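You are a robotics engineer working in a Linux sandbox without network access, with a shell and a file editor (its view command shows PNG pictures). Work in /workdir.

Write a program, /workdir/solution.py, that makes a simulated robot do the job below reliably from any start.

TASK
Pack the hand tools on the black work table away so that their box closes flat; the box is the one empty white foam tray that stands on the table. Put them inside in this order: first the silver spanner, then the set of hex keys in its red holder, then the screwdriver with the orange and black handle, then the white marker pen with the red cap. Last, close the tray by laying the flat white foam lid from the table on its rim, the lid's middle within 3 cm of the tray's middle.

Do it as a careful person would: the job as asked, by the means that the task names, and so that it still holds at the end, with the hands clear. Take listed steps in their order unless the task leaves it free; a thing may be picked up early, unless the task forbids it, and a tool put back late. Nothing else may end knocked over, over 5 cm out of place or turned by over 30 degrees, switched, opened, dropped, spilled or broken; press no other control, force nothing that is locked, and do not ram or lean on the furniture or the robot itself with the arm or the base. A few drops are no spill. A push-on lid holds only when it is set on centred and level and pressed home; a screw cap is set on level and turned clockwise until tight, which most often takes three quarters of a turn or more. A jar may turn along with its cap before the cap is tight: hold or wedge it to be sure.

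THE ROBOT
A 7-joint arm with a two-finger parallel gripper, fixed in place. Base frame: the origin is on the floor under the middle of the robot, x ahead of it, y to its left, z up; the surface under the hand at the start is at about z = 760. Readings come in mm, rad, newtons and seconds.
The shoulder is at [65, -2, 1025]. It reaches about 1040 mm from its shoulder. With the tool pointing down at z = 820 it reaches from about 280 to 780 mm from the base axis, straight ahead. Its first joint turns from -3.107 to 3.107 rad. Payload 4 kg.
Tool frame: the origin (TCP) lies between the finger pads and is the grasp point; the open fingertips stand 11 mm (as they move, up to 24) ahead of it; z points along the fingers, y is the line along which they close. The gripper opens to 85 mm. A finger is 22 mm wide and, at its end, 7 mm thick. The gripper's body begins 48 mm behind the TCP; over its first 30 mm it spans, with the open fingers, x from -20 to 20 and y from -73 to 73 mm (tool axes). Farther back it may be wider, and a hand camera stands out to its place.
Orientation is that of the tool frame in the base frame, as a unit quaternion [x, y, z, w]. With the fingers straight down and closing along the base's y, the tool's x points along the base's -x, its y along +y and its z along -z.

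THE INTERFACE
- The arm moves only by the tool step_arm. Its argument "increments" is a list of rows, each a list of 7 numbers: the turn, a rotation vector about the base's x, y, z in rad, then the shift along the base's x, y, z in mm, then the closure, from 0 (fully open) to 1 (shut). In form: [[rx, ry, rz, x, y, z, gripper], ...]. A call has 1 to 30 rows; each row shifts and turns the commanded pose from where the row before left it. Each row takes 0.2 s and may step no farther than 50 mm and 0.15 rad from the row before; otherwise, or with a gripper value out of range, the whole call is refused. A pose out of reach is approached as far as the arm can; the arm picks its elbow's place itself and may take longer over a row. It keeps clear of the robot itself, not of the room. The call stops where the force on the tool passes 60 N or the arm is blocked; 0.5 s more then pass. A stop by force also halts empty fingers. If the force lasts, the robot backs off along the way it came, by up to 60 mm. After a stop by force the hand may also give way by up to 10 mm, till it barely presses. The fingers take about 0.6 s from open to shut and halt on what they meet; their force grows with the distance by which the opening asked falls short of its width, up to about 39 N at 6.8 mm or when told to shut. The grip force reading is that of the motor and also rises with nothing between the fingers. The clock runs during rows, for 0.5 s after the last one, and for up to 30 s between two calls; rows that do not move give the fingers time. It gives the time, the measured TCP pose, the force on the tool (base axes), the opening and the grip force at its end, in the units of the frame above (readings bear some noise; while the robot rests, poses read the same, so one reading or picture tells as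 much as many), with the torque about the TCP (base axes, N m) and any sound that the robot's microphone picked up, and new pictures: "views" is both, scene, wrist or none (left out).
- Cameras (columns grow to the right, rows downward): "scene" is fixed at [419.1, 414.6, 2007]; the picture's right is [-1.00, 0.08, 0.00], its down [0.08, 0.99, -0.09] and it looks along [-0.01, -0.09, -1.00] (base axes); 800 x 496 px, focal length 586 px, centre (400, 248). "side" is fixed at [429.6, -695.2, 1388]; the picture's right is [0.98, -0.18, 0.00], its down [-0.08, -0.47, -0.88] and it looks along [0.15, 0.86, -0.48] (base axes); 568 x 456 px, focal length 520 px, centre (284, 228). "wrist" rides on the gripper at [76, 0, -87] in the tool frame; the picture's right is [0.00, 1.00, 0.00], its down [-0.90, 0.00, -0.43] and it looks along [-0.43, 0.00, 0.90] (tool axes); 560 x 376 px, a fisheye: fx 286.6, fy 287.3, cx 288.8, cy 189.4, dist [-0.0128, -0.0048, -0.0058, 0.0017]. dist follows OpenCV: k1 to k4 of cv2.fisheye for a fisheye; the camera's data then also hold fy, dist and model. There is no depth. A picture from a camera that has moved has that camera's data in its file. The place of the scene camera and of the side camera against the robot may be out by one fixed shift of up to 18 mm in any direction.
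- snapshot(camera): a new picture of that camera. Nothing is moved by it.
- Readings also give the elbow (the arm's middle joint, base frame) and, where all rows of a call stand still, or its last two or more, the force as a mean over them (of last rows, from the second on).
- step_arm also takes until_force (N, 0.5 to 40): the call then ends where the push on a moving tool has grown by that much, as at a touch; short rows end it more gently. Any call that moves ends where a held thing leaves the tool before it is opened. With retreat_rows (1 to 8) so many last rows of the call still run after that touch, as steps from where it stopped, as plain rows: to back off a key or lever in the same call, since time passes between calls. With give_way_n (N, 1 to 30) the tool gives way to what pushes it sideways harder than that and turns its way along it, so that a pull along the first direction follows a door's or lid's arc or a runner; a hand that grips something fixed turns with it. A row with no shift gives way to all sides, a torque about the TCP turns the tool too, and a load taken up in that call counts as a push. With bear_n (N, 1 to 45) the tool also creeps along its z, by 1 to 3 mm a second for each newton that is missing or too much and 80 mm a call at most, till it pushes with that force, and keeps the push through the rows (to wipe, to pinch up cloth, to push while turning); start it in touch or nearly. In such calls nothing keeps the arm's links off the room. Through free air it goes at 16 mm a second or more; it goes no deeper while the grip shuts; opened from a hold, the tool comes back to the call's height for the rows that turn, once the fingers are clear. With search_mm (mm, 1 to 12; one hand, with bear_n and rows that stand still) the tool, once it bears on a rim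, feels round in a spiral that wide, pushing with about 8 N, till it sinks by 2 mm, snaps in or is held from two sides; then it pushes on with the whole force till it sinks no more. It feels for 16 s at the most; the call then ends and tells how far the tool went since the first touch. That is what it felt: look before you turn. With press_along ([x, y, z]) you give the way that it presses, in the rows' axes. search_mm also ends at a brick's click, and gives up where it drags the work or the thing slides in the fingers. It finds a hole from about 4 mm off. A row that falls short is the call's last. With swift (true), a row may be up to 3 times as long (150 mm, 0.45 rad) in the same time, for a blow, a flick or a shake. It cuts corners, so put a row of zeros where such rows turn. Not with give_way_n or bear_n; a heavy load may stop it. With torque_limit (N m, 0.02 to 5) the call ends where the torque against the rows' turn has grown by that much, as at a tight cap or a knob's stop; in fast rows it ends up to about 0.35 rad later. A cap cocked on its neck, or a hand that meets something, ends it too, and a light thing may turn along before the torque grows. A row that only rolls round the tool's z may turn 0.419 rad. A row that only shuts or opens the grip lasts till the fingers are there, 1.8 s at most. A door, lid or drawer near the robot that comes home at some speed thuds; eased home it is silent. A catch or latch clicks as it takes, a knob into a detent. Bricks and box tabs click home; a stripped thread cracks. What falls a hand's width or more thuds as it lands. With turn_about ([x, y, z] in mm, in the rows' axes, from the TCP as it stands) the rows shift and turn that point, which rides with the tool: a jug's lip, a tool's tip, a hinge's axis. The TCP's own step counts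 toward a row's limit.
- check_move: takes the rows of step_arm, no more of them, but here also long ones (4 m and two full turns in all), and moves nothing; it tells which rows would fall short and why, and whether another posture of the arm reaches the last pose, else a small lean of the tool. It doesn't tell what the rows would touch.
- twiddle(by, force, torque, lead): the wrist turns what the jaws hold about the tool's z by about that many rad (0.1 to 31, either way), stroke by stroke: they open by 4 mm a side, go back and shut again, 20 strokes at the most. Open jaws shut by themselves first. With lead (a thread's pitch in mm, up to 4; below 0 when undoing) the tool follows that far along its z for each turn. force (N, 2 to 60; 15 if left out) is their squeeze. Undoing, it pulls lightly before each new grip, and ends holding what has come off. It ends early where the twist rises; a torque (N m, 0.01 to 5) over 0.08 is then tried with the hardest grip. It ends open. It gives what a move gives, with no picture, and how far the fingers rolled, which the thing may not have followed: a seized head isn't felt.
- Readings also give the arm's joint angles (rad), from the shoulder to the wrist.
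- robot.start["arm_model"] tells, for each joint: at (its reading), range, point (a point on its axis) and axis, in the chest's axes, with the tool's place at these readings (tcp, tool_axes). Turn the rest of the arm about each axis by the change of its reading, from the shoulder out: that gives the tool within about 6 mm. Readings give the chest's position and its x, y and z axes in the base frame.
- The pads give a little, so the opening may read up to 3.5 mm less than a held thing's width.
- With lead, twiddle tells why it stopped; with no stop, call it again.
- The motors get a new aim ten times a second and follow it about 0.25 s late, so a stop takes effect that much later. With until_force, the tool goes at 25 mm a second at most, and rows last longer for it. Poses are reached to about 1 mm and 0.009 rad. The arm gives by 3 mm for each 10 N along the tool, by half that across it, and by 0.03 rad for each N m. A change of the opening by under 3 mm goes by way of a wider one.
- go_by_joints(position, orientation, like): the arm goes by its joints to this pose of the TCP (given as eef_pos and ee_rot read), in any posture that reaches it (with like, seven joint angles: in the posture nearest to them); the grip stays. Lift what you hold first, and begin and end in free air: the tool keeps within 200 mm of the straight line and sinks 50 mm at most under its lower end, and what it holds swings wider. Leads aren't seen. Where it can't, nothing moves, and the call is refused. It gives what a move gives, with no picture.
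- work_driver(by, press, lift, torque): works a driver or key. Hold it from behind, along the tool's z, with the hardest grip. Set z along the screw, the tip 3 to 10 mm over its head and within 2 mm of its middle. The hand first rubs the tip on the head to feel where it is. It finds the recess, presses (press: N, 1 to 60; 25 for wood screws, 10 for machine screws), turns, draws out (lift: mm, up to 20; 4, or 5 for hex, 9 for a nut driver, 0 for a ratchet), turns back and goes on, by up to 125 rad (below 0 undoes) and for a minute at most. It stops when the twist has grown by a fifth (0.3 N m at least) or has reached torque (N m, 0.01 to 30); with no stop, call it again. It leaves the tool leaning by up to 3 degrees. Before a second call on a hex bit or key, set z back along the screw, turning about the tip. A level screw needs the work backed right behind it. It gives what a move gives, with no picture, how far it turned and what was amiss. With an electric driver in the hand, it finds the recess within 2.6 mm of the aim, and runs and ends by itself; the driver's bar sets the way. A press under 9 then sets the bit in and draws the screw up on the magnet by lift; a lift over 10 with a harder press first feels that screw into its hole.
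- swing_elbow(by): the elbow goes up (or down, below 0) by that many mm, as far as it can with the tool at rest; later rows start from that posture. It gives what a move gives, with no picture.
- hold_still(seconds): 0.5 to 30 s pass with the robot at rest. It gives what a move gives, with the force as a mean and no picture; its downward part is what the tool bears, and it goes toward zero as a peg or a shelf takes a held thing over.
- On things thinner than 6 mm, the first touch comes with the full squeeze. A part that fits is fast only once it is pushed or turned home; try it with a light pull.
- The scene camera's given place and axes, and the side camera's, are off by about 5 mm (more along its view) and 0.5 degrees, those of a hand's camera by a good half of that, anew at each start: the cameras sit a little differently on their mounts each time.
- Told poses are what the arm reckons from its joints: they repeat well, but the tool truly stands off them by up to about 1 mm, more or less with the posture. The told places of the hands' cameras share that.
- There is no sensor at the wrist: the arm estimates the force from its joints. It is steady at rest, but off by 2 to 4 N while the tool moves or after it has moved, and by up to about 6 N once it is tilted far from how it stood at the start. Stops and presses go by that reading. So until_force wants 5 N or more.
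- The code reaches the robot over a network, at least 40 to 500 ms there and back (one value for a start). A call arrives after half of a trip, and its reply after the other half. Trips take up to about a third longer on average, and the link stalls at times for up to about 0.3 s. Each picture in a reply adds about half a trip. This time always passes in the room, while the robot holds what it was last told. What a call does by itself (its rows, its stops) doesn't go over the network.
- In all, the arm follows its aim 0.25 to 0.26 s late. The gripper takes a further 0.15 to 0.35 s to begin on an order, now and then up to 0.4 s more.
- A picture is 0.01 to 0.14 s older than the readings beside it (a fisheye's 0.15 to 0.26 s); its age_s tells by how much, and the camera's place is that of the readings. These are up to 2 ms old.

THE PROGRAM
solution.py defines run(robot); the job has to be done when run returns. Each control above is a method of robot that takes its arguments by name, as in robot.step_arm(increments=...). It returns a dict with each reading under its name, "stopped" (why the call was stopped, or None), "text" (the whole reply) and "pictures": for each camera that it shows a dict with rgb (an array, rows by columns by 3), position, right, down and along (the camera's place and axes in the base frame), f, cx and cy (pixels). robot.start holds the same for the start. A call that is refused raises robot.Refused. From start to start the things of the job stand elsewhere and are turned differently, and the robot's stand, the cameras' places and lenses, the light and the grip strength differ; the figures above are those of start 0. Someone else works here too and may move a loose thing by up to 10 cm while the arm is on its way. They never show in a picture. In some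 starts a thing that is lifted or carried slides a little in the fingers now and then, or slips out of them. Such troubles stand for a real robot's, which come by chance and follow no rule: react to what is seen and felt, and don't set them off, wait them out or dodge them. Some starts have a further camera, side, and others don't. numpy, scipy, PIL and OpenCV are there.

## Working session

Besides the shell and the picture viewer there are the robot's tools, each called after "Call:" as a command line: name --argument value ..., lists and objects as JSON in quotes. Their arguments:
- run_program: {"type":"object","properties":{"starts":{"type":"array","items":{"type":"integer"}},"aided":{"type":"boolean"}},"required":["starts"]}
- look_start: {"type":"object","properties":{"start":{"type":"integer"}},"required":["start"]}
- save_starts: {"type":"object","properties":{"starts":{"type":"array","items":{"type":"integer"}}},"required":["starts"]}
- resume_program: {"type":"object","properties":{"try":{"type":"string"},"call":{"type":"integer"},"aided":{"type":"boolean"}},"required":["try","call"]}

Start 0 reads:
time: 0.0
eef_pos: [244.5, 389.6, 1065.5]
ee_rot: [0.0, 1.0, 0.001, 0.001]
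wrist_force: [0.0, 0.0, 0.0]
torque: [0.0, 0.0, 0.0]
gripper_width: 85.1
grip_force: 0.0
joint angles: [1.094, 0.291, -0.042, 1.449, 0.012, 1.4, 2.005]
elbow: [120.1, 105.1, 1428.0]
chest position: [0.1, 0.0, 1024.7]
chest axes: [[1.0, 0.0004, 0.0], [-0.0004, 1.0, 0.0], [0.0, 0.0, 1.0]]
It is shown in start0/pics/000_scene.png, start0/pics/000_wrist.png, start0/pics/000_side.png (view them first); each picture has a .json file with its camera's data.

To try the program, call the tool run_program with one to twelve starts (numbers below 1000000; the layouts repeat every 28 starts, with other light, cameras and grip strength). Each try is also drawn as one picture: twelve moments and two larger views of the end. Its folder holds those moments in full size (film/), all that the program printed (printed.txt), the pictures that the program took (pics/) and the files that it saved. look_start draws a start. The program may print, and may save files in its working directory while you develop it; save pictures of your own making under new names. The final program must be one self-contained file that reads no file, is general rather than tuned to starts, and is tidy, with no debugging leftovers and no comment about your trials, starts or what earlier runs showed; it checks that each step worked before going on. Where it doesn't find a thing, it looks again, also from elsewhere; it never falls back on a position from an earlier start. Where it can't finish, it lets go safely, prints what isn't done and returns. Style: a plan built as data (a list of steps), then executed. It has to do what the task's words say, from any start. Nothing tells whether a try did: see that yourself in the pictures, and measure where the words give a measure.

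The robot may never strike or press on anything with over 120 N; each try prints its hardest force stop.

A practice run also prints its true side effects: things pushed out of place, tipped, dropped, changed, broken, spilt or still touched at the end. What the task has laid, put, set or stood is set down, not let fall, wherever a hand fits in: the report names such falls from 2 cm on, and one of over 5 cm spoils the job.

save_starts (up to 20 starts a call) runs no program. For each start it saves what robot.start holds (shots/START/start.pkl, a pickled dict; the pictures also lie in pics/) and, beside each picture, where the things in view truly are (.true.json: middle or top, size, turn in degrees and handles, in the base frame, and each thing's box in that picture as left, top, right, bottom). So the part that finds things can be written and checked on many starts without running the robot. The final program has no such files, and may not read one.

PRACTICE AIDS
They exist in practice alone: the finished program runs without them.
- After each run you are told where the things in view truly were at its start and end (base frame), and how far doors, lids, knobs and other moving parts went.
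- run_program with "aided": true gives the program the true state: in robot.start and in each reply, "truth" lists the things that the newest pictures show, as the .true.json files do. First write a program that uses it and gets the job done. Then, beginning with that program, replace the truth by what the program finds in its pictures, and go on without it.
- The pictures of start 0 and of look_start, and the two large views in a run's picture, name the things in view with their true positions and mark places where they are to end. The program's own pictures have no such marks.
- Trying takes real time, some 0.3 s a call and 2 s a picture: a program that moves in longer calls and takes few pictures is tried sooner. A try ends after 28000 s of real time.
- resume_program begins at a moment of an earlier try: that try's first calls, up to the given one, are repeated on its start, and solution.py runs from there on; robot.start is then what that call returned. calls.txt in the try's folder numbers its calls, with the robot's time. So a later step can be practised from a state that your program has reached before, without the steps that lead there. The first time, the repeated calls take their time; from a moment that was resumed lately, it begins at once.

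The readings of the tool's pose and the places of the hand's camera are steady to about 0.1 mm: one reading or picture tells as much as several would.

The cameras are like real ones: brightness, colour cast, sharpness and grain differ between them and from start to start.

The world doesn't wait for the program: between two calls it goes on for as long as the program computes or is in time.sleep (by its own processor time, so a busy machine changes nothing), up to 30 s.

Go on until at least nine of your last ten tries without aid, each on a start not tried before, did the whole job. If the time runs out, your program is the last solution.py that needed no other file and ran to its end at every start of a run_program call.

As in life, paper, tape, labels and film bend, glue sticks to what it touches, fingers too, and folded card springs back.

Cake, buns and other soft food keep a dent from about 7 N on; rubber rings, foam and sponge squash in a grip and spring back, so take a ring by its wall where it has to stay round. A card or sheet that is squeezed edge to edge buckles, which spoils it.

```bash
cd /workdir; ls -laR . | head -50; cat start0/pics/*.json; nproc; free -g; python3 -c "import cv2,scipy,numpy;print(cv2.__version__,scipy.__version__,numpy.__version__)"; pip list 2>/dev/null
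```

```text
.:
total 16
drwxr-xr-x  4 agent agent 4096 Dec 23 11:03 .
drwxr-xr-x 22 root  root  4096 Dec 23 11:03 ..
drwxr-xr-x  2 agent agent 4096 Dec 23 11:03 pics
drwxr-xr-x  3 agent agent 4096 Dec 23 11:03 start0

./pics:
total 8
drwxr-xr-x 2 agent agent 4096 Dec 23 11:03 .
drwxr-xr-x 4 agent agent 4096 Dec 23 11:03 ..

./start0:
total 12
drwxr-xr-x 3 agent agent 4096 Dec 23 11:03 .
drwxr-xr-x 4 agent agent 4096 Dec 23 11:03 ..
drwxr-xr-x 2 agent agent 4096 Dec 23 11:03 pics

./start0/pics:
total 1212
drwxr-xr-x 2 agent agent   4096 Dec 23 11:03 .
drwxr-xr-x 3 agent agent   4096 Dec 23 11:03 ..
-rw-r--r-- 1 agent agent    194 Jan  1  1970 000_scene.json
-rw-r--r-- 1 agent agent 482434 Jan  1  1970 000_scene.png
-rw-r--r-- 1 agent agent    197 Jan  1  1970 000_side.json
-rw-r--r-- 1 agent agent 420354 Jan  1  1970 000_side.png
-rw-r--r-- 1 agent agent    268 Jan  1  1970 000_wrist.json
-rw-r--r-- 1 agent agent 314916 Jan  1  1970 000_wrist.png
{"position": [419.1, 414.6, 2007.0], "right": [-0.9971, 0.0759, 0.0], "down": [0.0756, 0.993, -0.0913], "along": [-0.0069, -0.091, -0.9958], "f": 585.9, "cx": 400.0, "cy": 248.0, "age_s": 0.037}{"position": [429.6, -695.2, 1388.0], "right": [0.9845, -0.1755, 0.0], "down": [-0.0846, -0.4744, -0.8762], "along": [0.1538, 0.8626, -0.4819], "f": 519.5, "cx": 284.0, "cy": 228.0, "age_s": 0.035}{"position": [168.2, 389.6, 1152.7], "right": [-0.002, 1.0, 0.0015], "down": [0.902, 0.0012, 0.4318], "along": [0.4318, 0.0021, -0.902], "f": 286.6, "cx": 288.8, "cy": 189.4, "fy": 287.3, "dist": [-0.0128, -0.0048, -0.0058, 0.0017], "model": "fisheye", "age_s": 0.208}2
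               total        used        free      shared  buff/cache   available
Mem:               3           0           3           0           0           3
Swap:              0           0           0
4.12.0 1.16.1 2.3.5
```

View /workdir/start0/pics/000_scene.png

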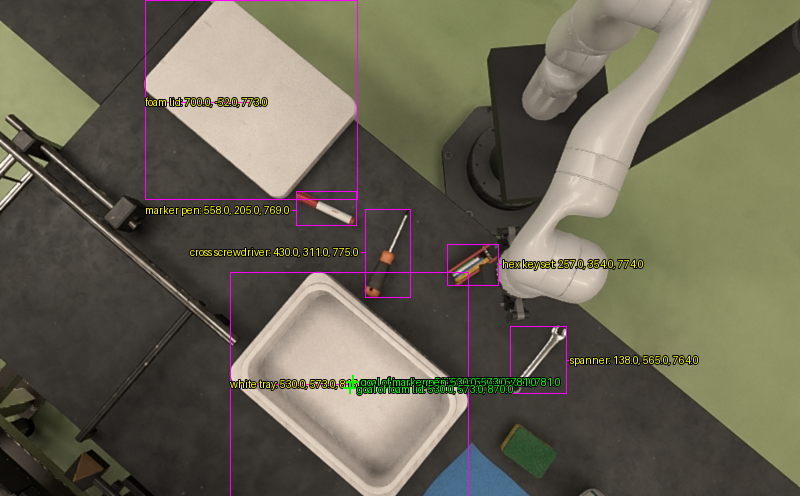

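View /workdir/start0/pics/000_wrist.png

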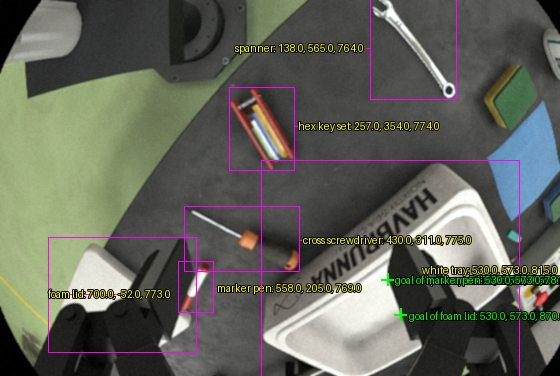

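View /workdir/start0/pics/000_side.png

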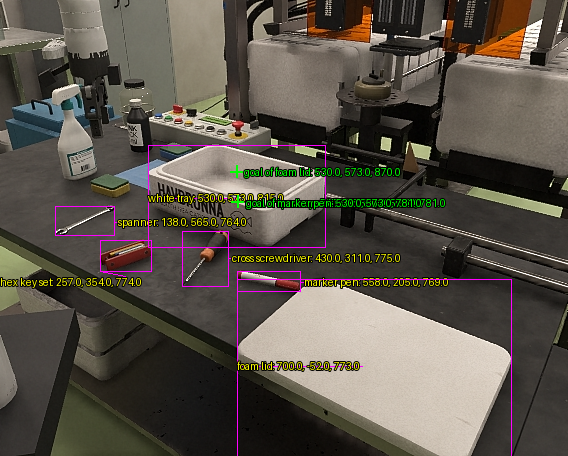

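Call:
save_starts --starts '[0,1,2,3,4,5,6,7,8,9,10,11,12,13,14,15,16,17,18,19]'

```text
shots/0: start.pkl, pics/000_scene.true.json, pics/000_wrist.true.json, pics/000_side.true.json
shots/1: start.pkl, pics/000_scene.true.json, pics/000_wrist.true.json, pics/000_side.true.json
shots/2: start.pkl, pics/000_scene.true.json, pics/000_wrist.true.json, pics/000_side.true.json
shots/3: start.pkl, pics/000_scene.true.json, pics/000_wrist.true.json, pics/000_side.true.json
shots/4: start.pkl, pics/000_scene.true.json, pics/000_wrist.true.json, pics/000_side.true.json
shots/5: start.pkl, pics/000_scene.true.json, pics/000_wrist.true.json, pics/000_side.true.json
shots/6: start.pkl, pics/000_scene.true.json, pics/000_wrist.true.json, pics/000_side.true.json
shots/7: start.pkl, pics/000_scene.true.json, pics/000_wrist.true.json, pics/000_side.true.json
shots/8: start.pkl, pics/000_scene.true.json, pics/000_wrist.true.json, pics/000_side.true.json
shots/9: start.pkl, pics/000_scene.true.json, pics/000_wrist.true.json, pics/000_side.true.json
shots/10: start.pkl, pics/000_scene.true.json, pics/000_wrist.true.json, pics/000_side.true.json
shots/11: start.pkl, pics/000_scene.true.json, pics/000_wrist.true.json, pics/000_side.true.json
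shots/12: start.pkl, pics/000_scene.true.json, pics/000_wrist.true.json, pics/000_side.true.json
shots/13: start.pkl, pics/000_scene.true.json, pics/000_wrist.true.json, pics/000_side.true.json
shots/14: start.pkl, pics/000_scene.true.json, pics/000_wrist.true.json, pics/000_side.true.json
shots/15: start.pkl, pics/000_scene.true.json, pics/000_wrist.true.json, pics/000_side.true.json
shots/16: start.pkl, pics/000_scene.true.json, pics/000_wrist.true.json, pics/000_side.true.json
shots/17: start.pkl, pics/000_scene.true.json, pics/000_wrist.true.json, pics/000_side.true.json
shots/18: start.pkl, pics/000_scene.true.json, pics/000_wrist.true.json, pics/000_side.true.json
shots/19: start.pkl, pics/000_scene.true.json, pics/000_wrist.true.json, pics/000_side.true.json
```

Call:
save_starts --starts '[20,21,22,23,24,25,26,27,28,29,30,31,32,33,34,35,36,37,38,39]'

```text
shots/20: start.pkl, pics/000_scene.true.json, pics/000_wrist.true.json, pics/000_side.true.json
shots/21: start.pkl, pics/000_scene.true.json, pics/000_wrist.true.json, pics/000_side.true.json
shots/22: start.pkl, pics/000_scene.true.json, pics/000_wrist.true.json, pics/000_side.true.json
shots/23: start.pkl, pics/000_scene.true.json, pics/000_wrist.true.json, pics/000_side.true.json
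shots/24: start.pkl, pics/000_scene.true.json, pics/000_wrist.true.json, pics/000_side.true.json
shots/25: start.pkl, pics/000_scene.true.json, pics/000_wrist.true.json, pics/000_side.true.json
shots/26: start.pkl, pics/000_scene.true.json, pics/000_wrist.true.json, pics/000_side.true.json
shots/27: start.pkl, pics/000_scene.true.json, pics/000_wrist.true.json, pics/000_side.true.json
shots/28: start.pkl, pics/000_scene.true.json, pics/000_wrist.true.json, pics/000_side.true.json
shots/29: start.pkl, pics/000_scene.true.json, pics/000_wrist.true.json, pics/000_side.true.json
shots/30: start.pkl, pics/000_scene.true.json, pics/000_wrist.true.json, pics/000_side.true.json
shots/31: start.pkl, pics/000_scene.true.json, pics/000_wrist.true.json, pics/000_side.true.json
shots/32: start.pkl, pics/000_scene.true.json, pics/000_wrist.true.json, pics/000_side.true.json
shots/33: start.pkl, pics/000_scene.true.json, pics/000_wrist.true.json, pics/000_side.true.json
shots/34: start.pkl, pics/000_scene.true.json, pics/000_wrist.true.json, pics/000_side.true.json
shots/35: start.pkl, pics/000_scene.true.json, pics/000_wrist.true.json, pics/000_side.true.json
shots/36: start.pkl, pics/000_scene.true.json, pics/000_wrist.true.json, pics/000_side.true.json
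shots/37: start.pkl, pics/000_scene.true.json, pics/000_wrist.true.json, pics/000_side.true.json
shots/38: start.pkl, pics/000_scene.true.json, pics/000_wrist.true.json, pics/000_side.true.json
shots/39: start.pkl, pics/000_scene.true.json, pics/000_wrist.true.json, pics/000_side.true.json
```

```bash
cd /workdir; ls shots/0 shots/0/pics; cat shots/0/pics/000_scene.true.json; echo; cat shots/0/pics/000_side.true.json; echo; python3 -c "
import pickle
d=pickle.load(open('shots/0/start.pkl','rb'))
for k,v in d.items():
    if k=='pictures':
        for c,p in v.items(): print(c,{a:(b if a!='rgb' else b.shape) for a,b in p.items()})
    else: print(k,repr(v))
"
```

```text
shots/0:
pics
start.pkl

shots/0/pics:
000_scene.json
000_scene.png
000_scene.true.json
000_side.json
000_side.png
000_side.true.json
000_wrist.json
000_wrist.png
000_wrist.true.json
{"time_s": 0.0, "things": [{"name": "spanner", "centre": [138.0, 565.0, 764.0], "size": [174.0, 30.0, 9.0], "yaw": -134.0, "tilt": 1, "foot_top_z": [758.0, 769.0], "handles": [[137.0, 565.0, 764.0]], "box": [510, 326, 566, 393]}, {"name": "tray near", "top": [530.0, 573.0, 781.0], "size": [328.0, 203.0], "yaw": -45.0}, {"name": "hex key set", "centre": [257.0, 354.0, 774.0], "size": [105.0, 36.0, 28.0], "yaw": -151.0, "tilt": 0, "foot_top_z": [760.0, 788.0], "box": [447, 244, 498, 285]}, {"name": "cross screwdriver", "centre": [430.0, 311.0, 775.0], "size": [204.0, 34.0, 31.0], "yaw": -118.0, "tilt": 0, "foot_top_z": [760.0, 791.0], "handles": [[457.0, 361.0, 775.0]], "box": [365, 209, 410, 297]}, {"name": "marker pen", "centre": [558.0, 205.0, 769.0], "size": [135.0, 20.0, 18.0], "yaw": -30.0, "tilt": 0, "foot_top_z": [760.0, 778.0], "box": [296, 191, 356, 225]}, {"name": "foam lid", "centre": [700.0, -52.0, 773.0], "size":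 [400.0, 275.0, 26.0], "yaw": -45.0, "tilt": 0, "foot_top_z": [760.0, 785.0], "box": [145, 0, 357, 199]}, {"name": "rim of the white tray", "top": [530.0, 573.0, 870.0], "size": [400.0, 275.0], "yaw": -44.0}, {"name": "white tray", "centre": [530.0, 573.0, 815.0], "size": [400.0, 275.0, 110.0], "yaw": -45.0, "tilt": 0, "foot_top_z": [760.0, 870.0], "box": [230, 272, 468, 496]}]}
{"time_s": 0.0, "things": [{"name": "spanner", "centre": [138.0, 565.0, 764.0], "size": [174.0, 30.0, 9.0], "yaw": -134.0, "tilt": 1, "foot_top_z": [758.0, 769.0], "handles": [[137.0, 565.0, 764.0]], "box": [55, 206, 114, 235]}, {"name": "tray near", "top": [530.0, 573.0, 781.0], "size": [328.0, 203.0], "yaw": -45.0}, {"name": "hex key set", "centre": [257.0, 354.0, 774.0], "size": [105.0, 36.0, 28.0], "yaw": -151.0, "tilt": 0, "foot_top_z": [760.0, 788.0], "box": [100, 240, 151, 271]}, {"name": "cross screwdriver", "centre": [430.0, 311.0, 775.0], "size": [204.0, 34.0, 31.0], "yaw": -118.0, "tilt": 0, "foot_top_z": [760.0, 791.0], "handles": [[457.0, 361.0, 775.0]], "box": [182, 231, 228, 286]}, {"name": "marker pen", "centre": [558.0, 205.0, 769.0], "size": [135.0, 20.0, 18.0], "yaw": -30.0, "tilt": 0, "foot_top_z": [760.0, 778.0], "box": [237, 271, 300, 291]}, {"name": "foam lid", "centre": [700.0, -52.0, 773.0], "size": [400.0, 275.0, 26.0], "yaw": -45.0, "tilt": 0, "foot_top_z": [760.0, 785.0], "box": [237, 279, 511, 456]}, {"name": "rim of the white tray", "top": [530.0, 573.0, 870.0], "size": [400.0, 275.0], "yaw": -44.0}, {"name": "white tray", "centre": [530.0, 573.0, 815.0], "size": [400.0, 275.0, 110.0], "yaw": -45.0, "tilt": 0, "foot_top_z": [760.0, 870.0], "box": [148, 145, 325, 247]}]}
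stopped None
text 'time: 0.0\neef_pos: [244.5, 389.6, 1065.5]\nee_rot: [0.0, 1.0, 0.001, 0.001]\nwrist_force: [0.0, 0.0, 0.0]\ntorque: [0.0, 0.0, 0.0]\ngripper_width: 85.1\ngrip_force: 0.0\njoint angles: [1.094, 0.291, -0.042, 1.449, 0.012, 1.4, 2.005]\nelbow: [120.1, 105.1, 1428.0]\nchest position: [0.1, 0.0, 1024.7]\nchest axes: [[1.0, 0.0004, 0.0], [-0.0004, 1.0, 0.0], [0.0, 0.0, 1.0]]'
time 0.0
eef_pos [244.5, 389.6, 1065.5]
ee_rot [0.0, 1.0, 0.001, 0.001]
wrist_force [0.0, 0.0, 0.0]
torque [0.0, 0.0, 0.0]
gripper_width 85.1
grip_force 0.0
joint angles [1.094, 0.291, -0.042, 1.449, 0.012, 1.4, 2.005]
elbow [120.1, 105.1, 1428.0]
chest position [0.1, 0.0, 1024.7]
chest axes [[1.0, 0.0004, 0.0], [-0.0004, 1.0, 0.0], [0.0, 0.0, 1.0]]
scene {'position': array([ 419.1,  414.6, 2007. ]), 'right': array([-0.9971,  0.0759,  0.    ]), 'down': array([ 0.0756,  0.993 , -0.0913]), 'along': array([-0.0069, -0.091 , -0.9958]), 'f': 585.9, 'cx': 400.0, 'cy': 248.0, 'age_s': 0.037, 'rgb': (496, 800, 3)}
wrist {'position': array([ 168.2,  389.6, 1152.7]), 'right': array([-0.002 ,  1.    ,  0.0015]), 'down': array([0.902 , 0.0012, 0.4318]), 'along': array([ 0.4318,  0.0021, -0.902 ]), 'f': 286.6, 'cx': 288.8, 'cy': 189.4, 'fy': 287.3, 'dist': array([-0.0128, -0.0048, -0.0058,  0.0017]), 'model': 'fisheye', 'age_s': 0.208, 'rgb': (376, 560, 3)}
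side {'position': array([ 429.6, -695.2, 1388. ]), 'right': array([ 0.9845, -0.1755,  0.    ]), 'down': array([-0.0846, -0.4744, -0.8762]), 'along': array([ 0.1538,  0.8626, -0.4819]), 'f': 519.5, 'cx': 284.0, 'cy': 228.0, 'age_s': 0.035, 'rgb': (456, 568, 3)}
arm_model {'at': [1.09397, 0.29199, -0.04276, 1.4481, 0.01257, 1.3994, 2.00486], 'range': [[-3.05433, 3.05433], [-2.19911, 2.19911], [-3.05433, 3.05433], [0.03491, 2.53073], [-3.05433, 3.05433], [-2.04204, 2.04204], [-3.05433, 3.05433]], 'point': [[60.0, 0.0, -128.4], [64.8, -2.5, 0.0], [98.2, 48.4, 201.5], [120.2, 104.9, 403.0], [200.8, 294.0, 368.0], [244.5, 388.9, 350.2], [244.6, 389.3, 182.8]], 'axis': [[0.0, 0.0, 1.0], [-0.8885, 0.4589, 0.0], [-0.1321, -0.2558, -0.9577], [-0.9064, 0.4222, 0.0123], [-0.4143, -0.8945, 0.1683], [-0.9074, 0.4203, 0.0], [-0.001, -0.002, 1.0]], 'slides': [False, False, False, False, False, False, False], 'tcp': [244.7, 389.6, 40.7], 'tool_axes': [[-1.0, -0.0003, -0.001], [-0.0003, 1.0, 0.002], [0.001, 0.002, -1.0]]}
```

```bash
cd /workdir; mkdir -p v; cat > mont.py <<'E'
import pickle,cv2,numpy as np,sys
def mont(ims,cols,scale=1):
    ims=[cv2.resize(i,None,fx=scale,fy=scale,interpolation=cv2.INTER_AREA if scale<1 else cv2.INTER_CUBIC) for i in ims]
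    h=max(i.shape[0] for i in ims);w=max(i.shape[1] for i in ims)
    rows=(len(ims)+cols-1)//cols
    M=np.zeros((rows*h,cols*w,3),np.uint8)
    for k,i in enumerate(ims):
        if i.ndim==2:i=np.dstack([i]*3)
        M[k//cols*h:k//cols*h+i.shape[0],k%cols*w:k%cols*w+i.shape[1]]=i
    return M
def save(n,M): cv2.imwrite(n,M[...,::-1])
def lab(im,t):
    im=np.ascontiguousarray(im).copy();cv2.putText(im,str(t),(5,25),0,0.9,(255,255,0),2);return im
if __name__=='__main__':
  for j in range(3):
    ims=[lab(pickle.load(open(f'shots/{s}/start.pkl','rb'))['pictures']['scene']['rgb'],s) for s in range(j*12,j*12+12)]
    save(f'v/sc{j}.png',mont(ims,3,0.75))
E
python3 mont.py
```

```text
(no output)
```

View /workdir/v/sc0.png

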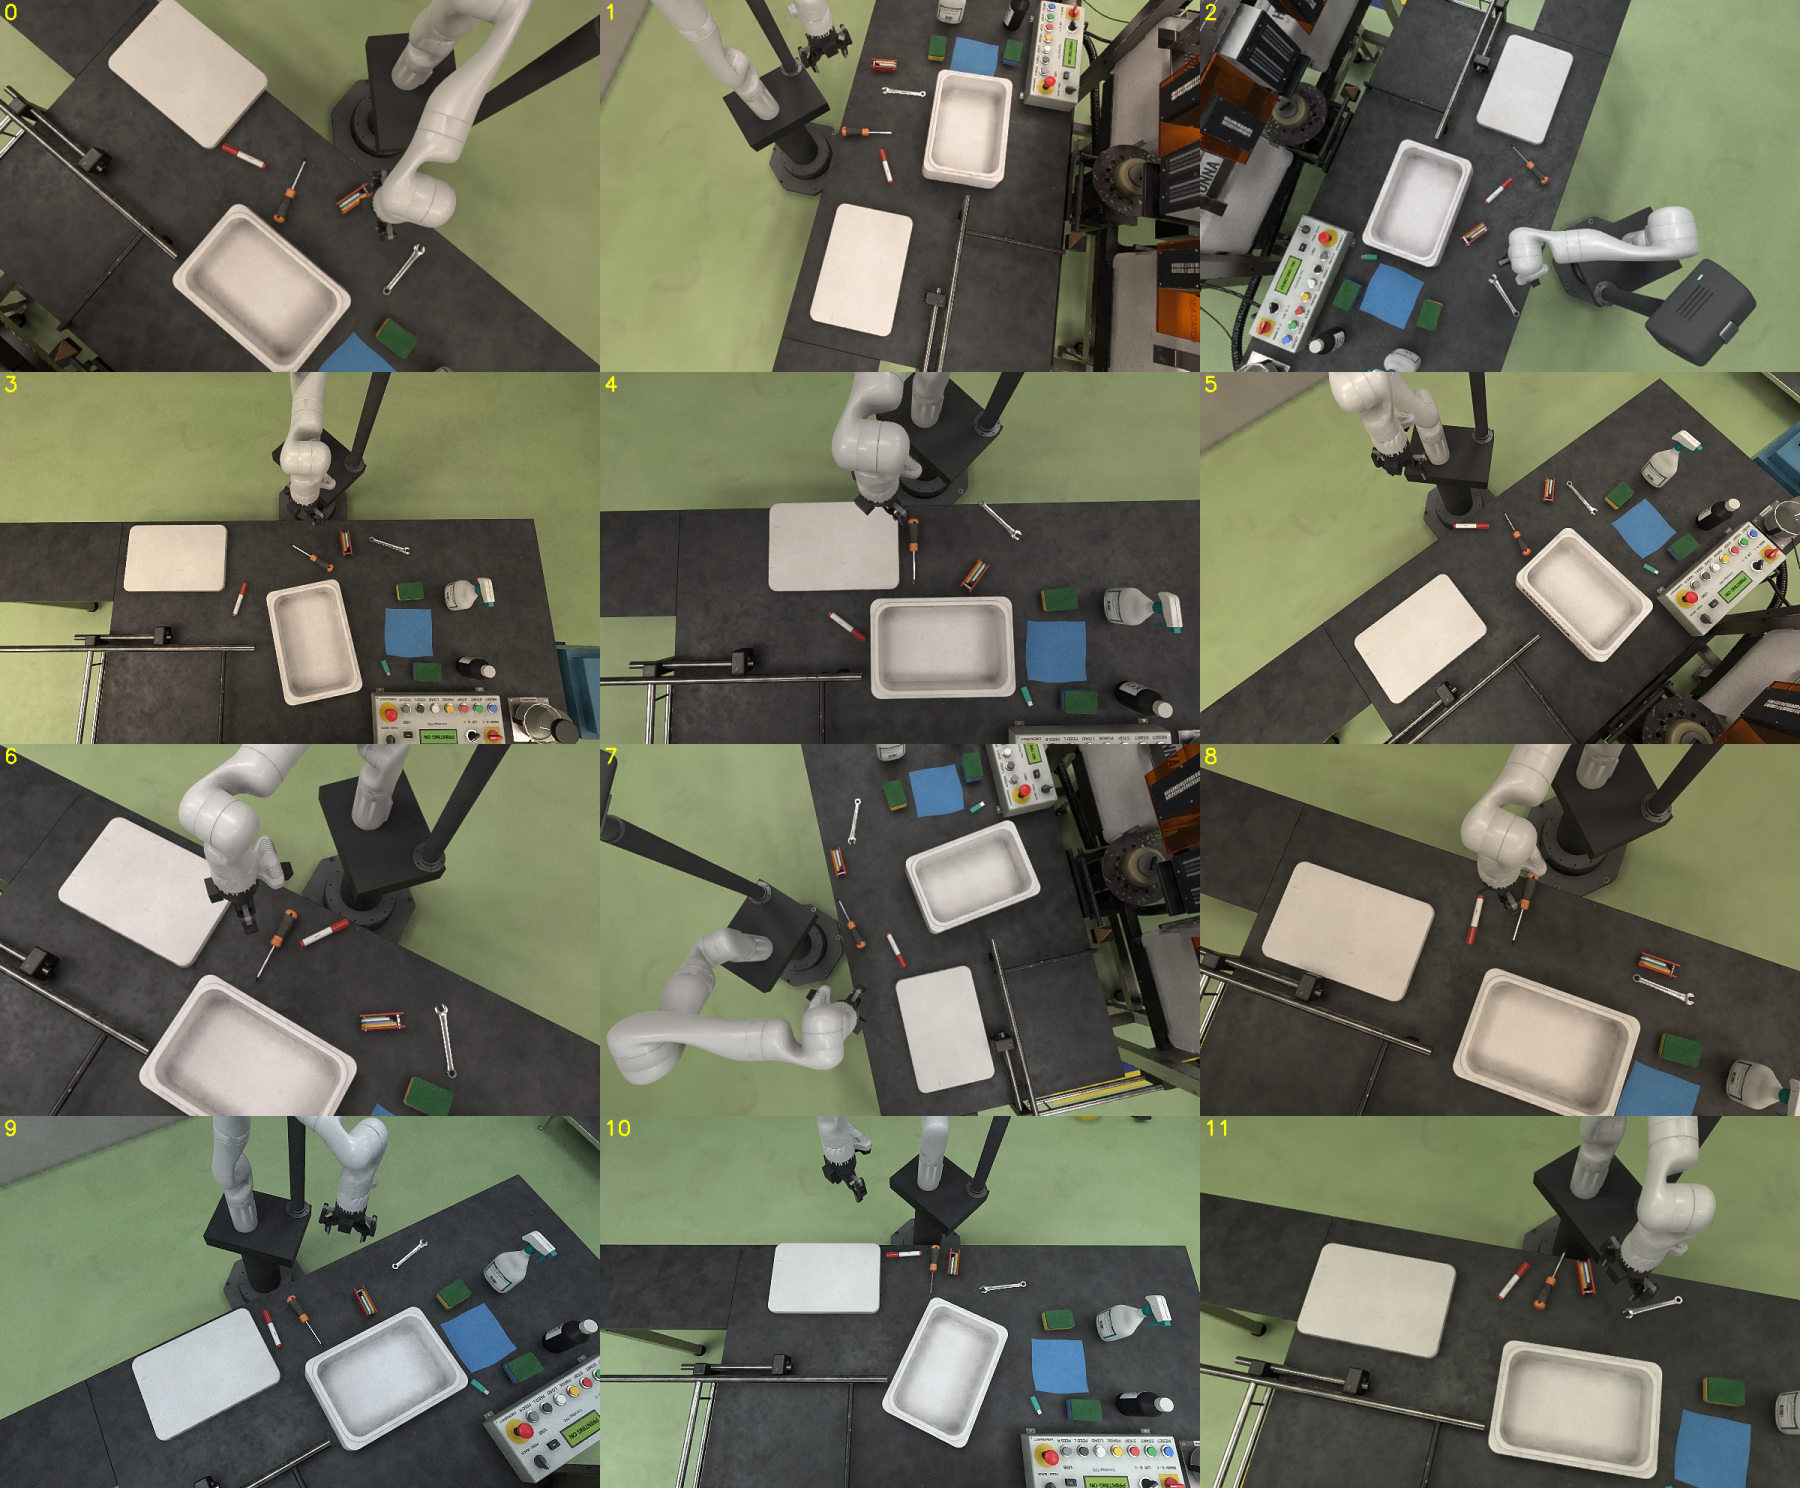

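View /workdir/v/sc1.png

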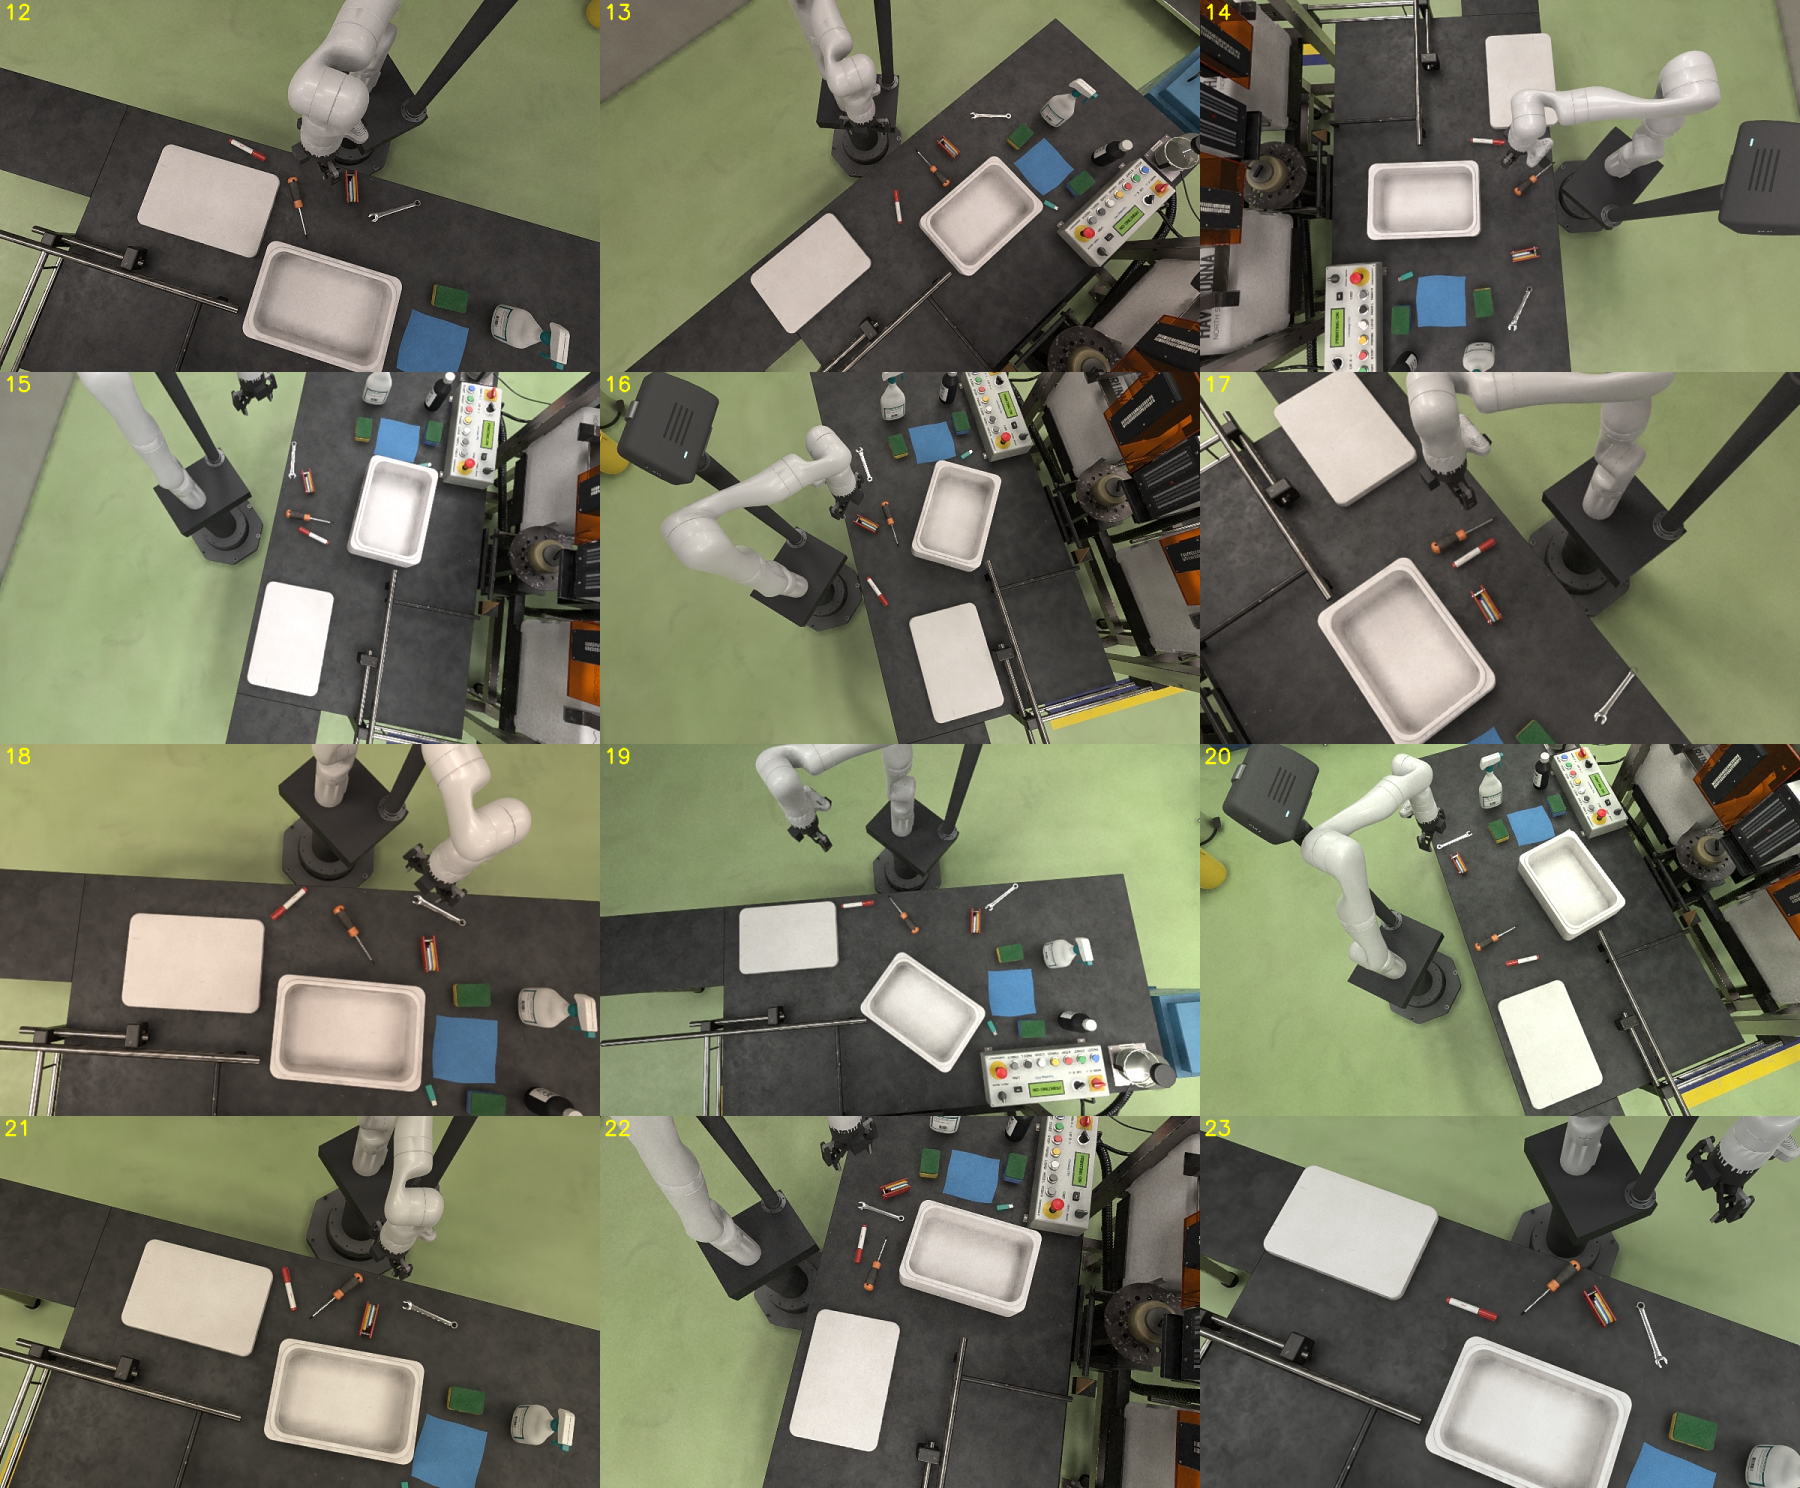

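View /workdir/v/sc2.png

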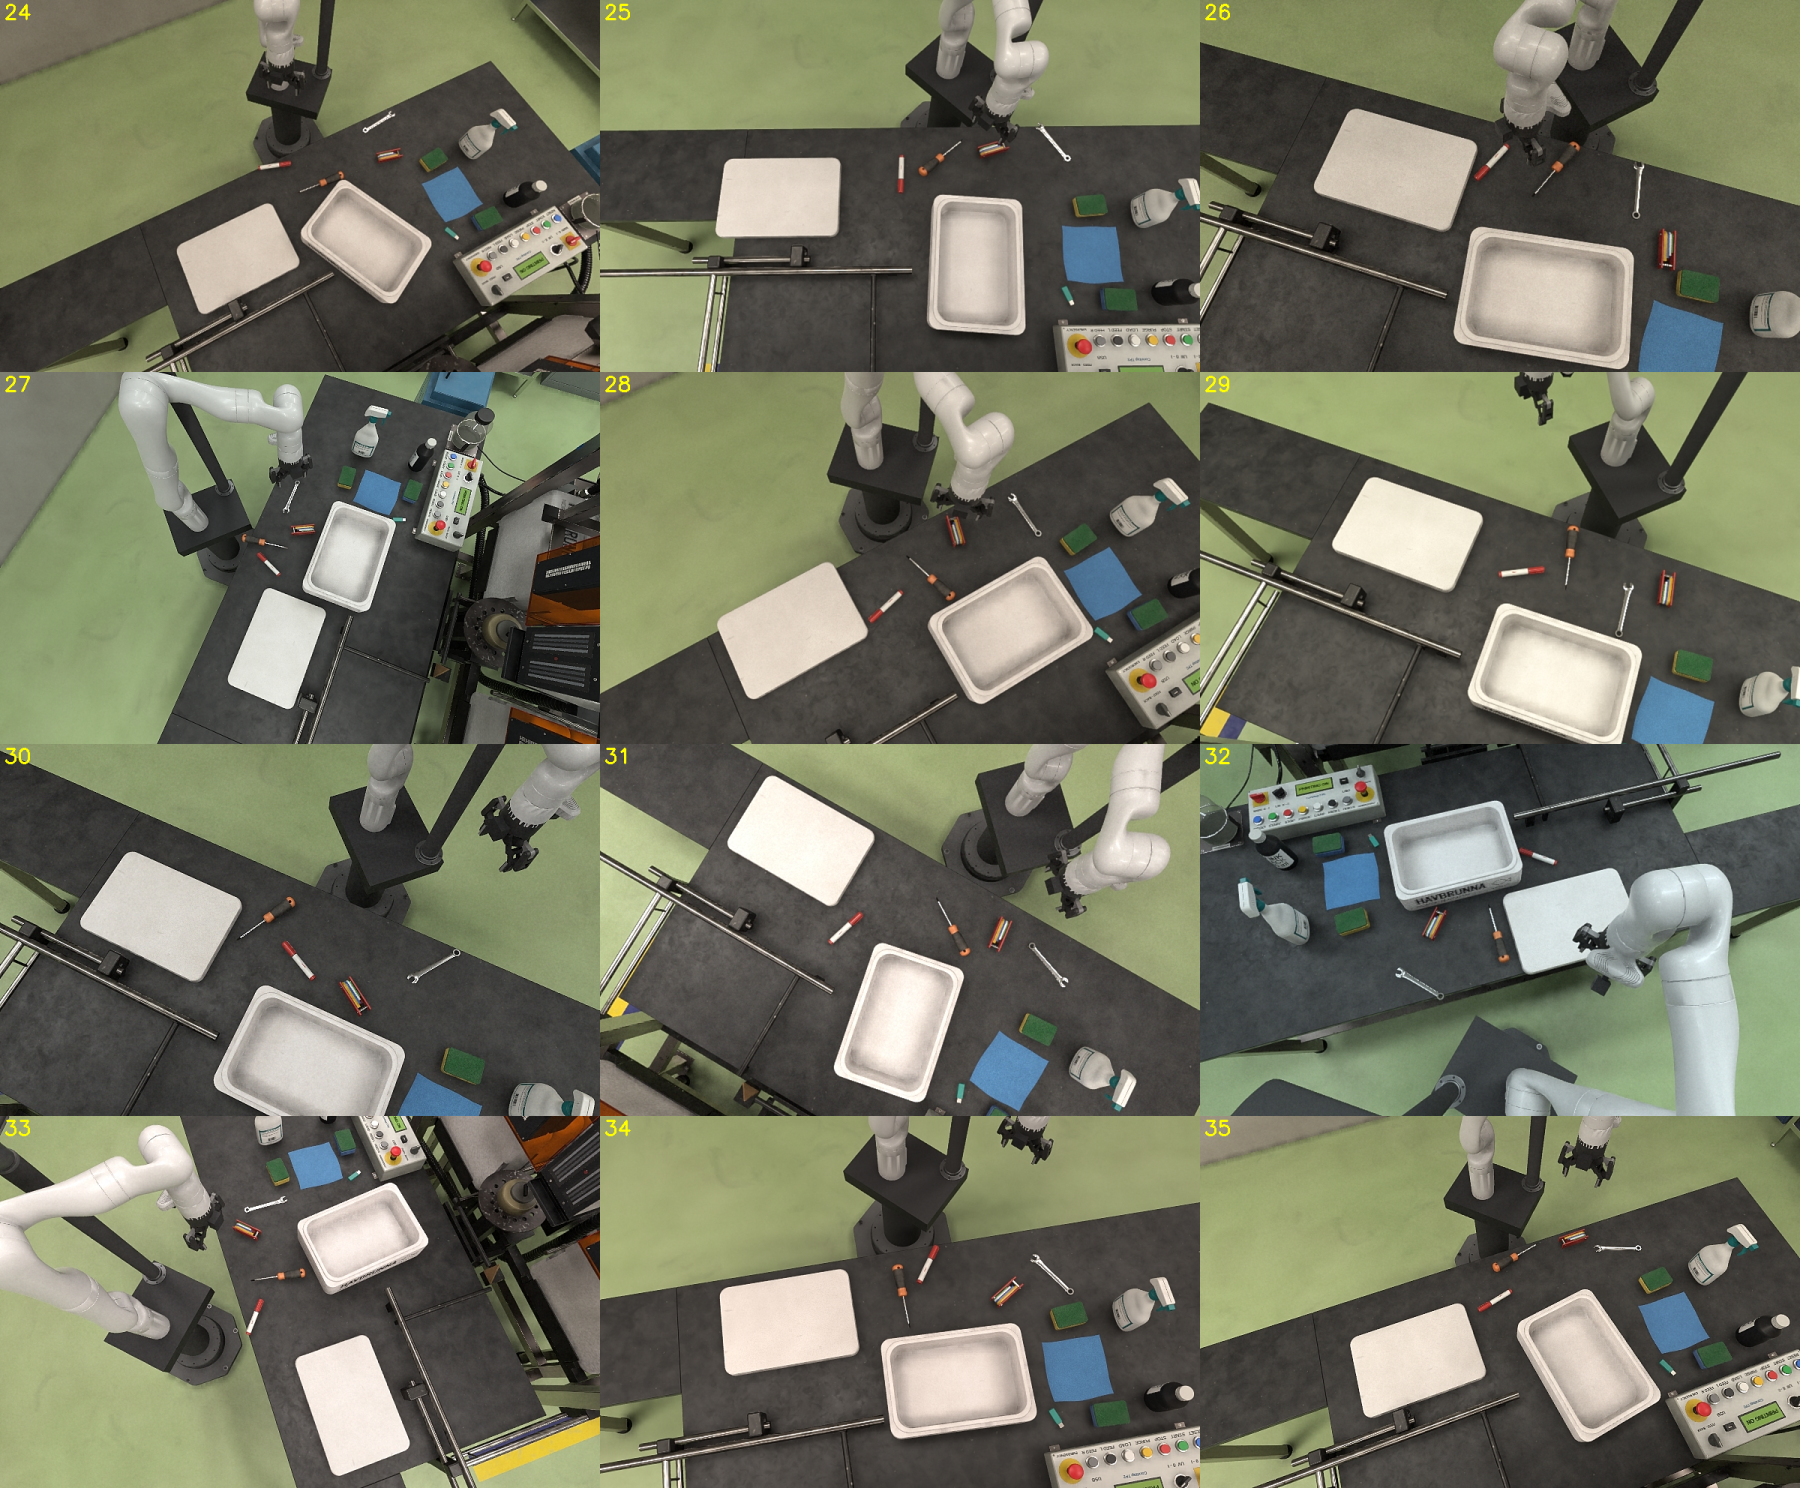

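```bash
cd /workdir; cat > tr.py <<'E'
import json,pickle,glob,numpy as np
def truth(s):
    T={}
    for f in glob.glob(f'shots/{s}/pics/*.true.json'):
        for t in json.load(open(f))['things']: T[t['name']]=t
    return T
def start(s): return pickle.load(open(f'shots/{s}/start.pkl','rb'))
if __name__=='__main__':
  for s in range(40):
    T=truth(s);d=start(s)
    print(s,d['eef_pos'],d['chest position'],list(d['pictures']),d['pictures']['scene']['position'],d['pictures']['scene']['f'])
    print('    ',' | '.join(f"{n[:6]} {[int(x) for x in t['centre']]} {int(t['yaw'])} {[int(x) for x in t['size']]}" for n,t in sorted(T.items()) if 'centre' in t))
E
python3 tr.py
```

```text
0 [244.5, 389.6, 1065.5] [0.1, 0.0, 1024.7] ['scene', 'wrist', 'side'] [ 419.1  414.6 2007. ] 585.9
     cross  [430, 311, 775] -118 [204, 34, 31] | foam l [700, -52, 773] -45 [400, 275, 26] | hex ke [257, 354, 774] -151 [105, 36, 28] | marker [558, 205, 769] -30 [135, 20, 18] | spanne [138, 565, 764] -134 [174, 30, 9] | white  [530, 573, 815] -45 [400, 275, 110]
1 [278.8, 252.8, 1115.0] [-0.0, -0.1, 1024.9] ['scene', 'wrist', 'side'] [ 880.6  106.2 1907.3] 434.5
     cross  [377, 284, 775] 57 [204, 34, 31] | foam l [791, 6, 773] -45 [400, 275, 26] | hex ke [163, 487, 774] -128 [105, 36, 28] | marker [527, 266, 769] 163 [135, 20, 18] | spanne [304, 489, 764] -130 [174, 30, 9]
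2 [205.3, 411.4, 1060.4] [-0.0, -0.2, 1024.8] ['scene', 'wrist', 'side'] [ 204.3  465.4 2302.9] 551.1
     cross  [503, 226, 775] 18 [204, 34, 31] | foam l [779, 108, 773] -45 [400, 275, 26] | hex ke [341, 519, 774] 101 [105, 36, 28] | marker [450, 371, 769] -71 [135, 20, 18] | spanne [94, 513, 764] 10 [174, 30, 9]
3 [368.1, 275.5, 1131.7] [0.1, 0.1, 1024.8] ['scene', 'wrist', 'side'] [ 628.7  522.2 2053.1] 436.2
     cross  [387, 334, 775] -78 [204, 34, 31] | foam l [775, -51, 773] -45 [400, 275, 26] | hex ke [249, 399, 774] 51 [105, 36, 28] | marker [708, 256, 769] -152 [135, 20, 18] | spanne [126, 529, 764] 116 [174, 30, 9]
4 [422.1, 182.1, 1116.6] [-0.0, 0.1, 1025.1] ['scene', 'wrist', 'side'] [ 539.6  352.6 1912.7] 499.8
     cross  [417, 290, 775] 45 [204, 34, 31] | foam l [576, 100, 773] -45 [400, 275, 26] | hex ke [342, 475, 774] 7 [105, 36, 28] | marker [725, 303, 769] 98 [135, 20, 18] | spanne [156, 412, 764] 91 [174, 30, 9]
5 [374.4, 42.4, 1150.1] [0.2, -0.0, 1024.7] ['scene', 'wrist', 'side'] [ 806.2  352.9 1939.3] 438.0
     cross  [376, 355, 775] -146 [204, 34, 31] | foam l [798, 65, 773] -45 [400, 275, 26] | hex ke [188, 470, 774] -1 [105, 36, 28] | marker [370, 185, 769] 96 [135, 20, 18] | spanne [200, 602, 764] 44 [174, 30, 9]
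6 [460.1, 288.7, 1070.3] [0.1, 0.1, 1025.0] ['scene', 'wrist', 'side'] [ 466.   638.6 1932. ] 648.5
     cross  [417, 300, 775] 47 [204, 34, 31] | foam l [682, 60, 773] -45 [400, 275, 26] | hex ke [223, 553, 774] 167 [105, 36, 28] | marker [286, 303, 769] -170 [135, 20, 18] | spanne [89, 638, 764] -103 [174, 30, 9] | white  [548, 576, 815] -47 [400, 275, 110]
7 [474.6, 67.4, 1098.7] [-0.1, -0.1, 1024.8] ['scene', 'wrist', 'side'] [ 506.9  258.  1992.4] 459.2
     cross  [293, 258, 775] 150 [204, 34, 31] | foam l [781, 120, 773] -45 [400, 275, 26] | hex ke [141, 421, 774] -44 [105, 36, 28] | marker [488, 262, 769] -31 [135, 20, 18] | spanne [104, 584, 764] -66 [174, 30, 9]
8 [479.7, 255.3, 1083.4] [-0.1, -0.0, 1025.0] ['scene', 'wrist', 'side'] [ 577.5  459.2 2023. ] 634.8
     cross  [418, 274, 775] 48 [204, 34, 31] | foam l [863, 123, 773] -45 [400, 275, 26] | hex ke [162, 564, 774] 135 [105, 36, 28] | marker [547, 243, 769] 52 [135, 20, 18] | spanne [175, 627, 764] 133 [174, 30, 9]
9 [212.6, 391.5, 1068.3] [0.2, -0.1, 1024.7] ['scene', 'wrist', 'side'] [ 776.5  439.2 1923.3] 497.7
     cross  [383, 337, 775] 50 [204, 34, 31] | foam l [628, 86, 773] -45 [400, 275, 26] | hex ke [257, 503, 774] -140 [105, 36, 28] | marker [436, 238, 769] -140 [135, 20, 18] | spanne [28, 614, 764] 149 [174, 30, 9] | white  [495, 608, 815] -45 [400, 275, 110]
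10 [460.0, 19.3, 1081.6] [-0.1, 0.1, 1024.6] ['scene', 'wrist', 'side'] [ 774.9  548.4 1858.3] 423.5
     cross  [356, 303, 775] 38 [204, 34, 31] | foam l [655, 41, 773] -45 [400, 275, 26] | hex ke [277, 335, 774] -143 [105, 36, 28] | marker [382, 176, 769] -40 [135, 20, 18] | spanne [216, 528, 764] -37 [174, 30, 9]
11 [299.2, 348.8, 1063.9] [-0.2, 0.2, 1024.9] ['scene', 'wrist', 'side'] [ 683.4  471.4 1934.6] 579.1
     cross  [332, 198, 775] -149 [204, 34, 31] | foam l [778, -25, 773] -45 [400, 275, 26] | hex ke [255, 252, 774] 62 [105, 36, 28] | marker [430, 144, 769] -161 [135, 20, 18] | spanne [146, 425, 764] -20 [174, 30, 9] | white  [503, 522, 815] 137 [400, 275, 110]
12 [386.4, 249.4, 1152.7] [-0.0, -0.0, 1024.8] ['scene', 'wrist', 'side'] [ 516.6  404.7 1891.2] 476.2
     cross  [452, 287, 775] 76 [204, 34, 31] | foam l [694, 127, 773] -45 [400, 275, 26] | hex ke [272, 306, 774] -116 [105, 36, 28] | marker [512, 36, 769] 123 [135, 20, 18] | spanne [185, 437, 764] -11 [174, 30, 9]
13 [342.8, 154.0, 1133.0] [-0.3, -0.1, 1025.0] ['scene', 'wrist', 'side'] [ 712.4  283.3 2051. ] 429.5
     cross  [339, 383, 775] -136 [204, 34, 31] | foam l [788, -57, 773] -45 [400, 275, 26] | hex ke [249, 448, 774] -132 [105, 36, 28] | marker [513, 258, 769] -167 [135, 20, 18] | spanne [90, 624, 764] -87 [174, 30, 9]
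14 [352.5, 295.2, 1053.1] [-0.1, 0.0, 1024.7] ['scene', 'wrist', 'side'] [ 234.   530.4 2006.8] 428.7
     cross  [271, 260, 775] -99 [204, 34, 31] | foam l [578, -8, 773] -45 [400, 275, 26] | hex ke [108, 513, 774] -127 [105, 36, 28] | marker [508, 276, 769] -143 [135, 20, 18] | spanne [-9, 671, 764] 106 [174, 30, 9] | white  [518, 608, 815] 44 [400, 275, 110]
15 [88.0, 365.9, 1114.6] [-0.0, -0.1, 1024.6] ['scene', 'wrist', 'side'] [ 704.7  118.9 1980.9] 399.6
     cross  [417, 361, 775] 45 [204, 34, 31] | foam l [777, 26, 773] -45 [400, 275, 26] | hex ke [279, 443, 774] 157 [105, 36, 28] | marker [488, 331, 769] -151 [135, 20, 18] | spanne [158, 448, 764] -37 [174, 30, 9]
16 [180.6, 329.9, 1107.3] [0.0, -0.0, 1025.0] ['scene', 'wrist', 'side'] [ 499.4  101.  2017.2] 412.4
     cross  [268, 421, 775] -42 [204, 34, 31] | foam l [761, 72, 773] -45 [400, 275, 26] | hex ke [176, 368, 774] -177 [105, 36, 28] | marker [361, 149, 769] -23 [135, 20, 18] | spanne [22, 602, 764] 140 [174, 30, 9]
17 [440.7, -130.2, 1117.9] [0.2, -0.0, 1024.7] ['scene', 'wrist', 'side'] [ 613.8  275.  2032. ] 643.5
     cross  [425, -154, 775] 173 [204, 34, 31] | foam l [528, -628, 773] -90 [400, 275, 26] | hex ke [501, 48, 774] -95 [105, 36, 28] | marker [441, -91, 769] 177 [135, 20, 18] | spanne [372, 431, 764] 14 [174, 30, 9]
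18 [179.5, 409.4, 1107.0] [0.1, 0.0, 1024.7] ['scene', 'wrist', 'side'] [ 532.3  392.2 1960.1] 544.5
     cross  [313, 393, 775] 81 [204, 34, 31] | foam l [723, 134, 773] -45 [400, 275, 26] | hex ke [188, 578, 774] -127 [105, 36, 28] | marker [396, 187, 769] 1 [135, 20, 18] | spanne [73, 506, 764] -70 [174, 30, 9]
19 [434.0, -45.0, 1146.4] [-0.0, -0.0, 1024.6] ['scene', 'wrist', 'side'] [ 617.4  454.2 2078.6] 426.9
     cross  [372, 263, 775] -103 [204, 34, 31] | foam l [752, -31, 773] -45 [400, 275, 26] | hex ke [201, 519, 774] -144 [105, 36, 28] | marker [463, 94, 769] 138 [135, 20, 18] | spanne [40, 542, 764] -11 [174, 30, 9]
20 [67.5, 454.5, 1046.2] [0.0, -0.1, 1024.8] ['scene', 'wrist', 'side'] [ 545.3  -30.5 2020.8] 420.8Traceback (most recent call last):
  File "/workdir/tr.py", line 12, in <module>
    print('    ',' | '.join(f"{n[:6]} {[int(x) for x in t['centre']]} {int(t['yaw'])} {[int(x) for x in t['size']]}" for n,t in sorted(T.items()) if 'centre' in t))
                 ~~~~~~~~~~^^^^^^^^^^^^^^^^^^^^^^^^^^^^^^^^^^^^^^^^^^^^^^^^^^^^^^^^^^^^^^^^^^^^^^^^^^^^^^^^^^^^^^^^^^^^^^^^^^^^^^^^^^^^^^^^^^^^^^^^^^^^^^^^^^^^^^^^
  File "/workdir/tr.py", line 12, in <genexpr>
    print('    ',' | '.join(f"{n[:6]} {[int(x) for x in t['centre']]} {int(t['yaw'])} {[int(x) for x in t['size']]}" for n,t in sorted(T.items()) if 'centre' in t))
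                                                                           ~^^^^^^^
KeyError: 'yaw'
```

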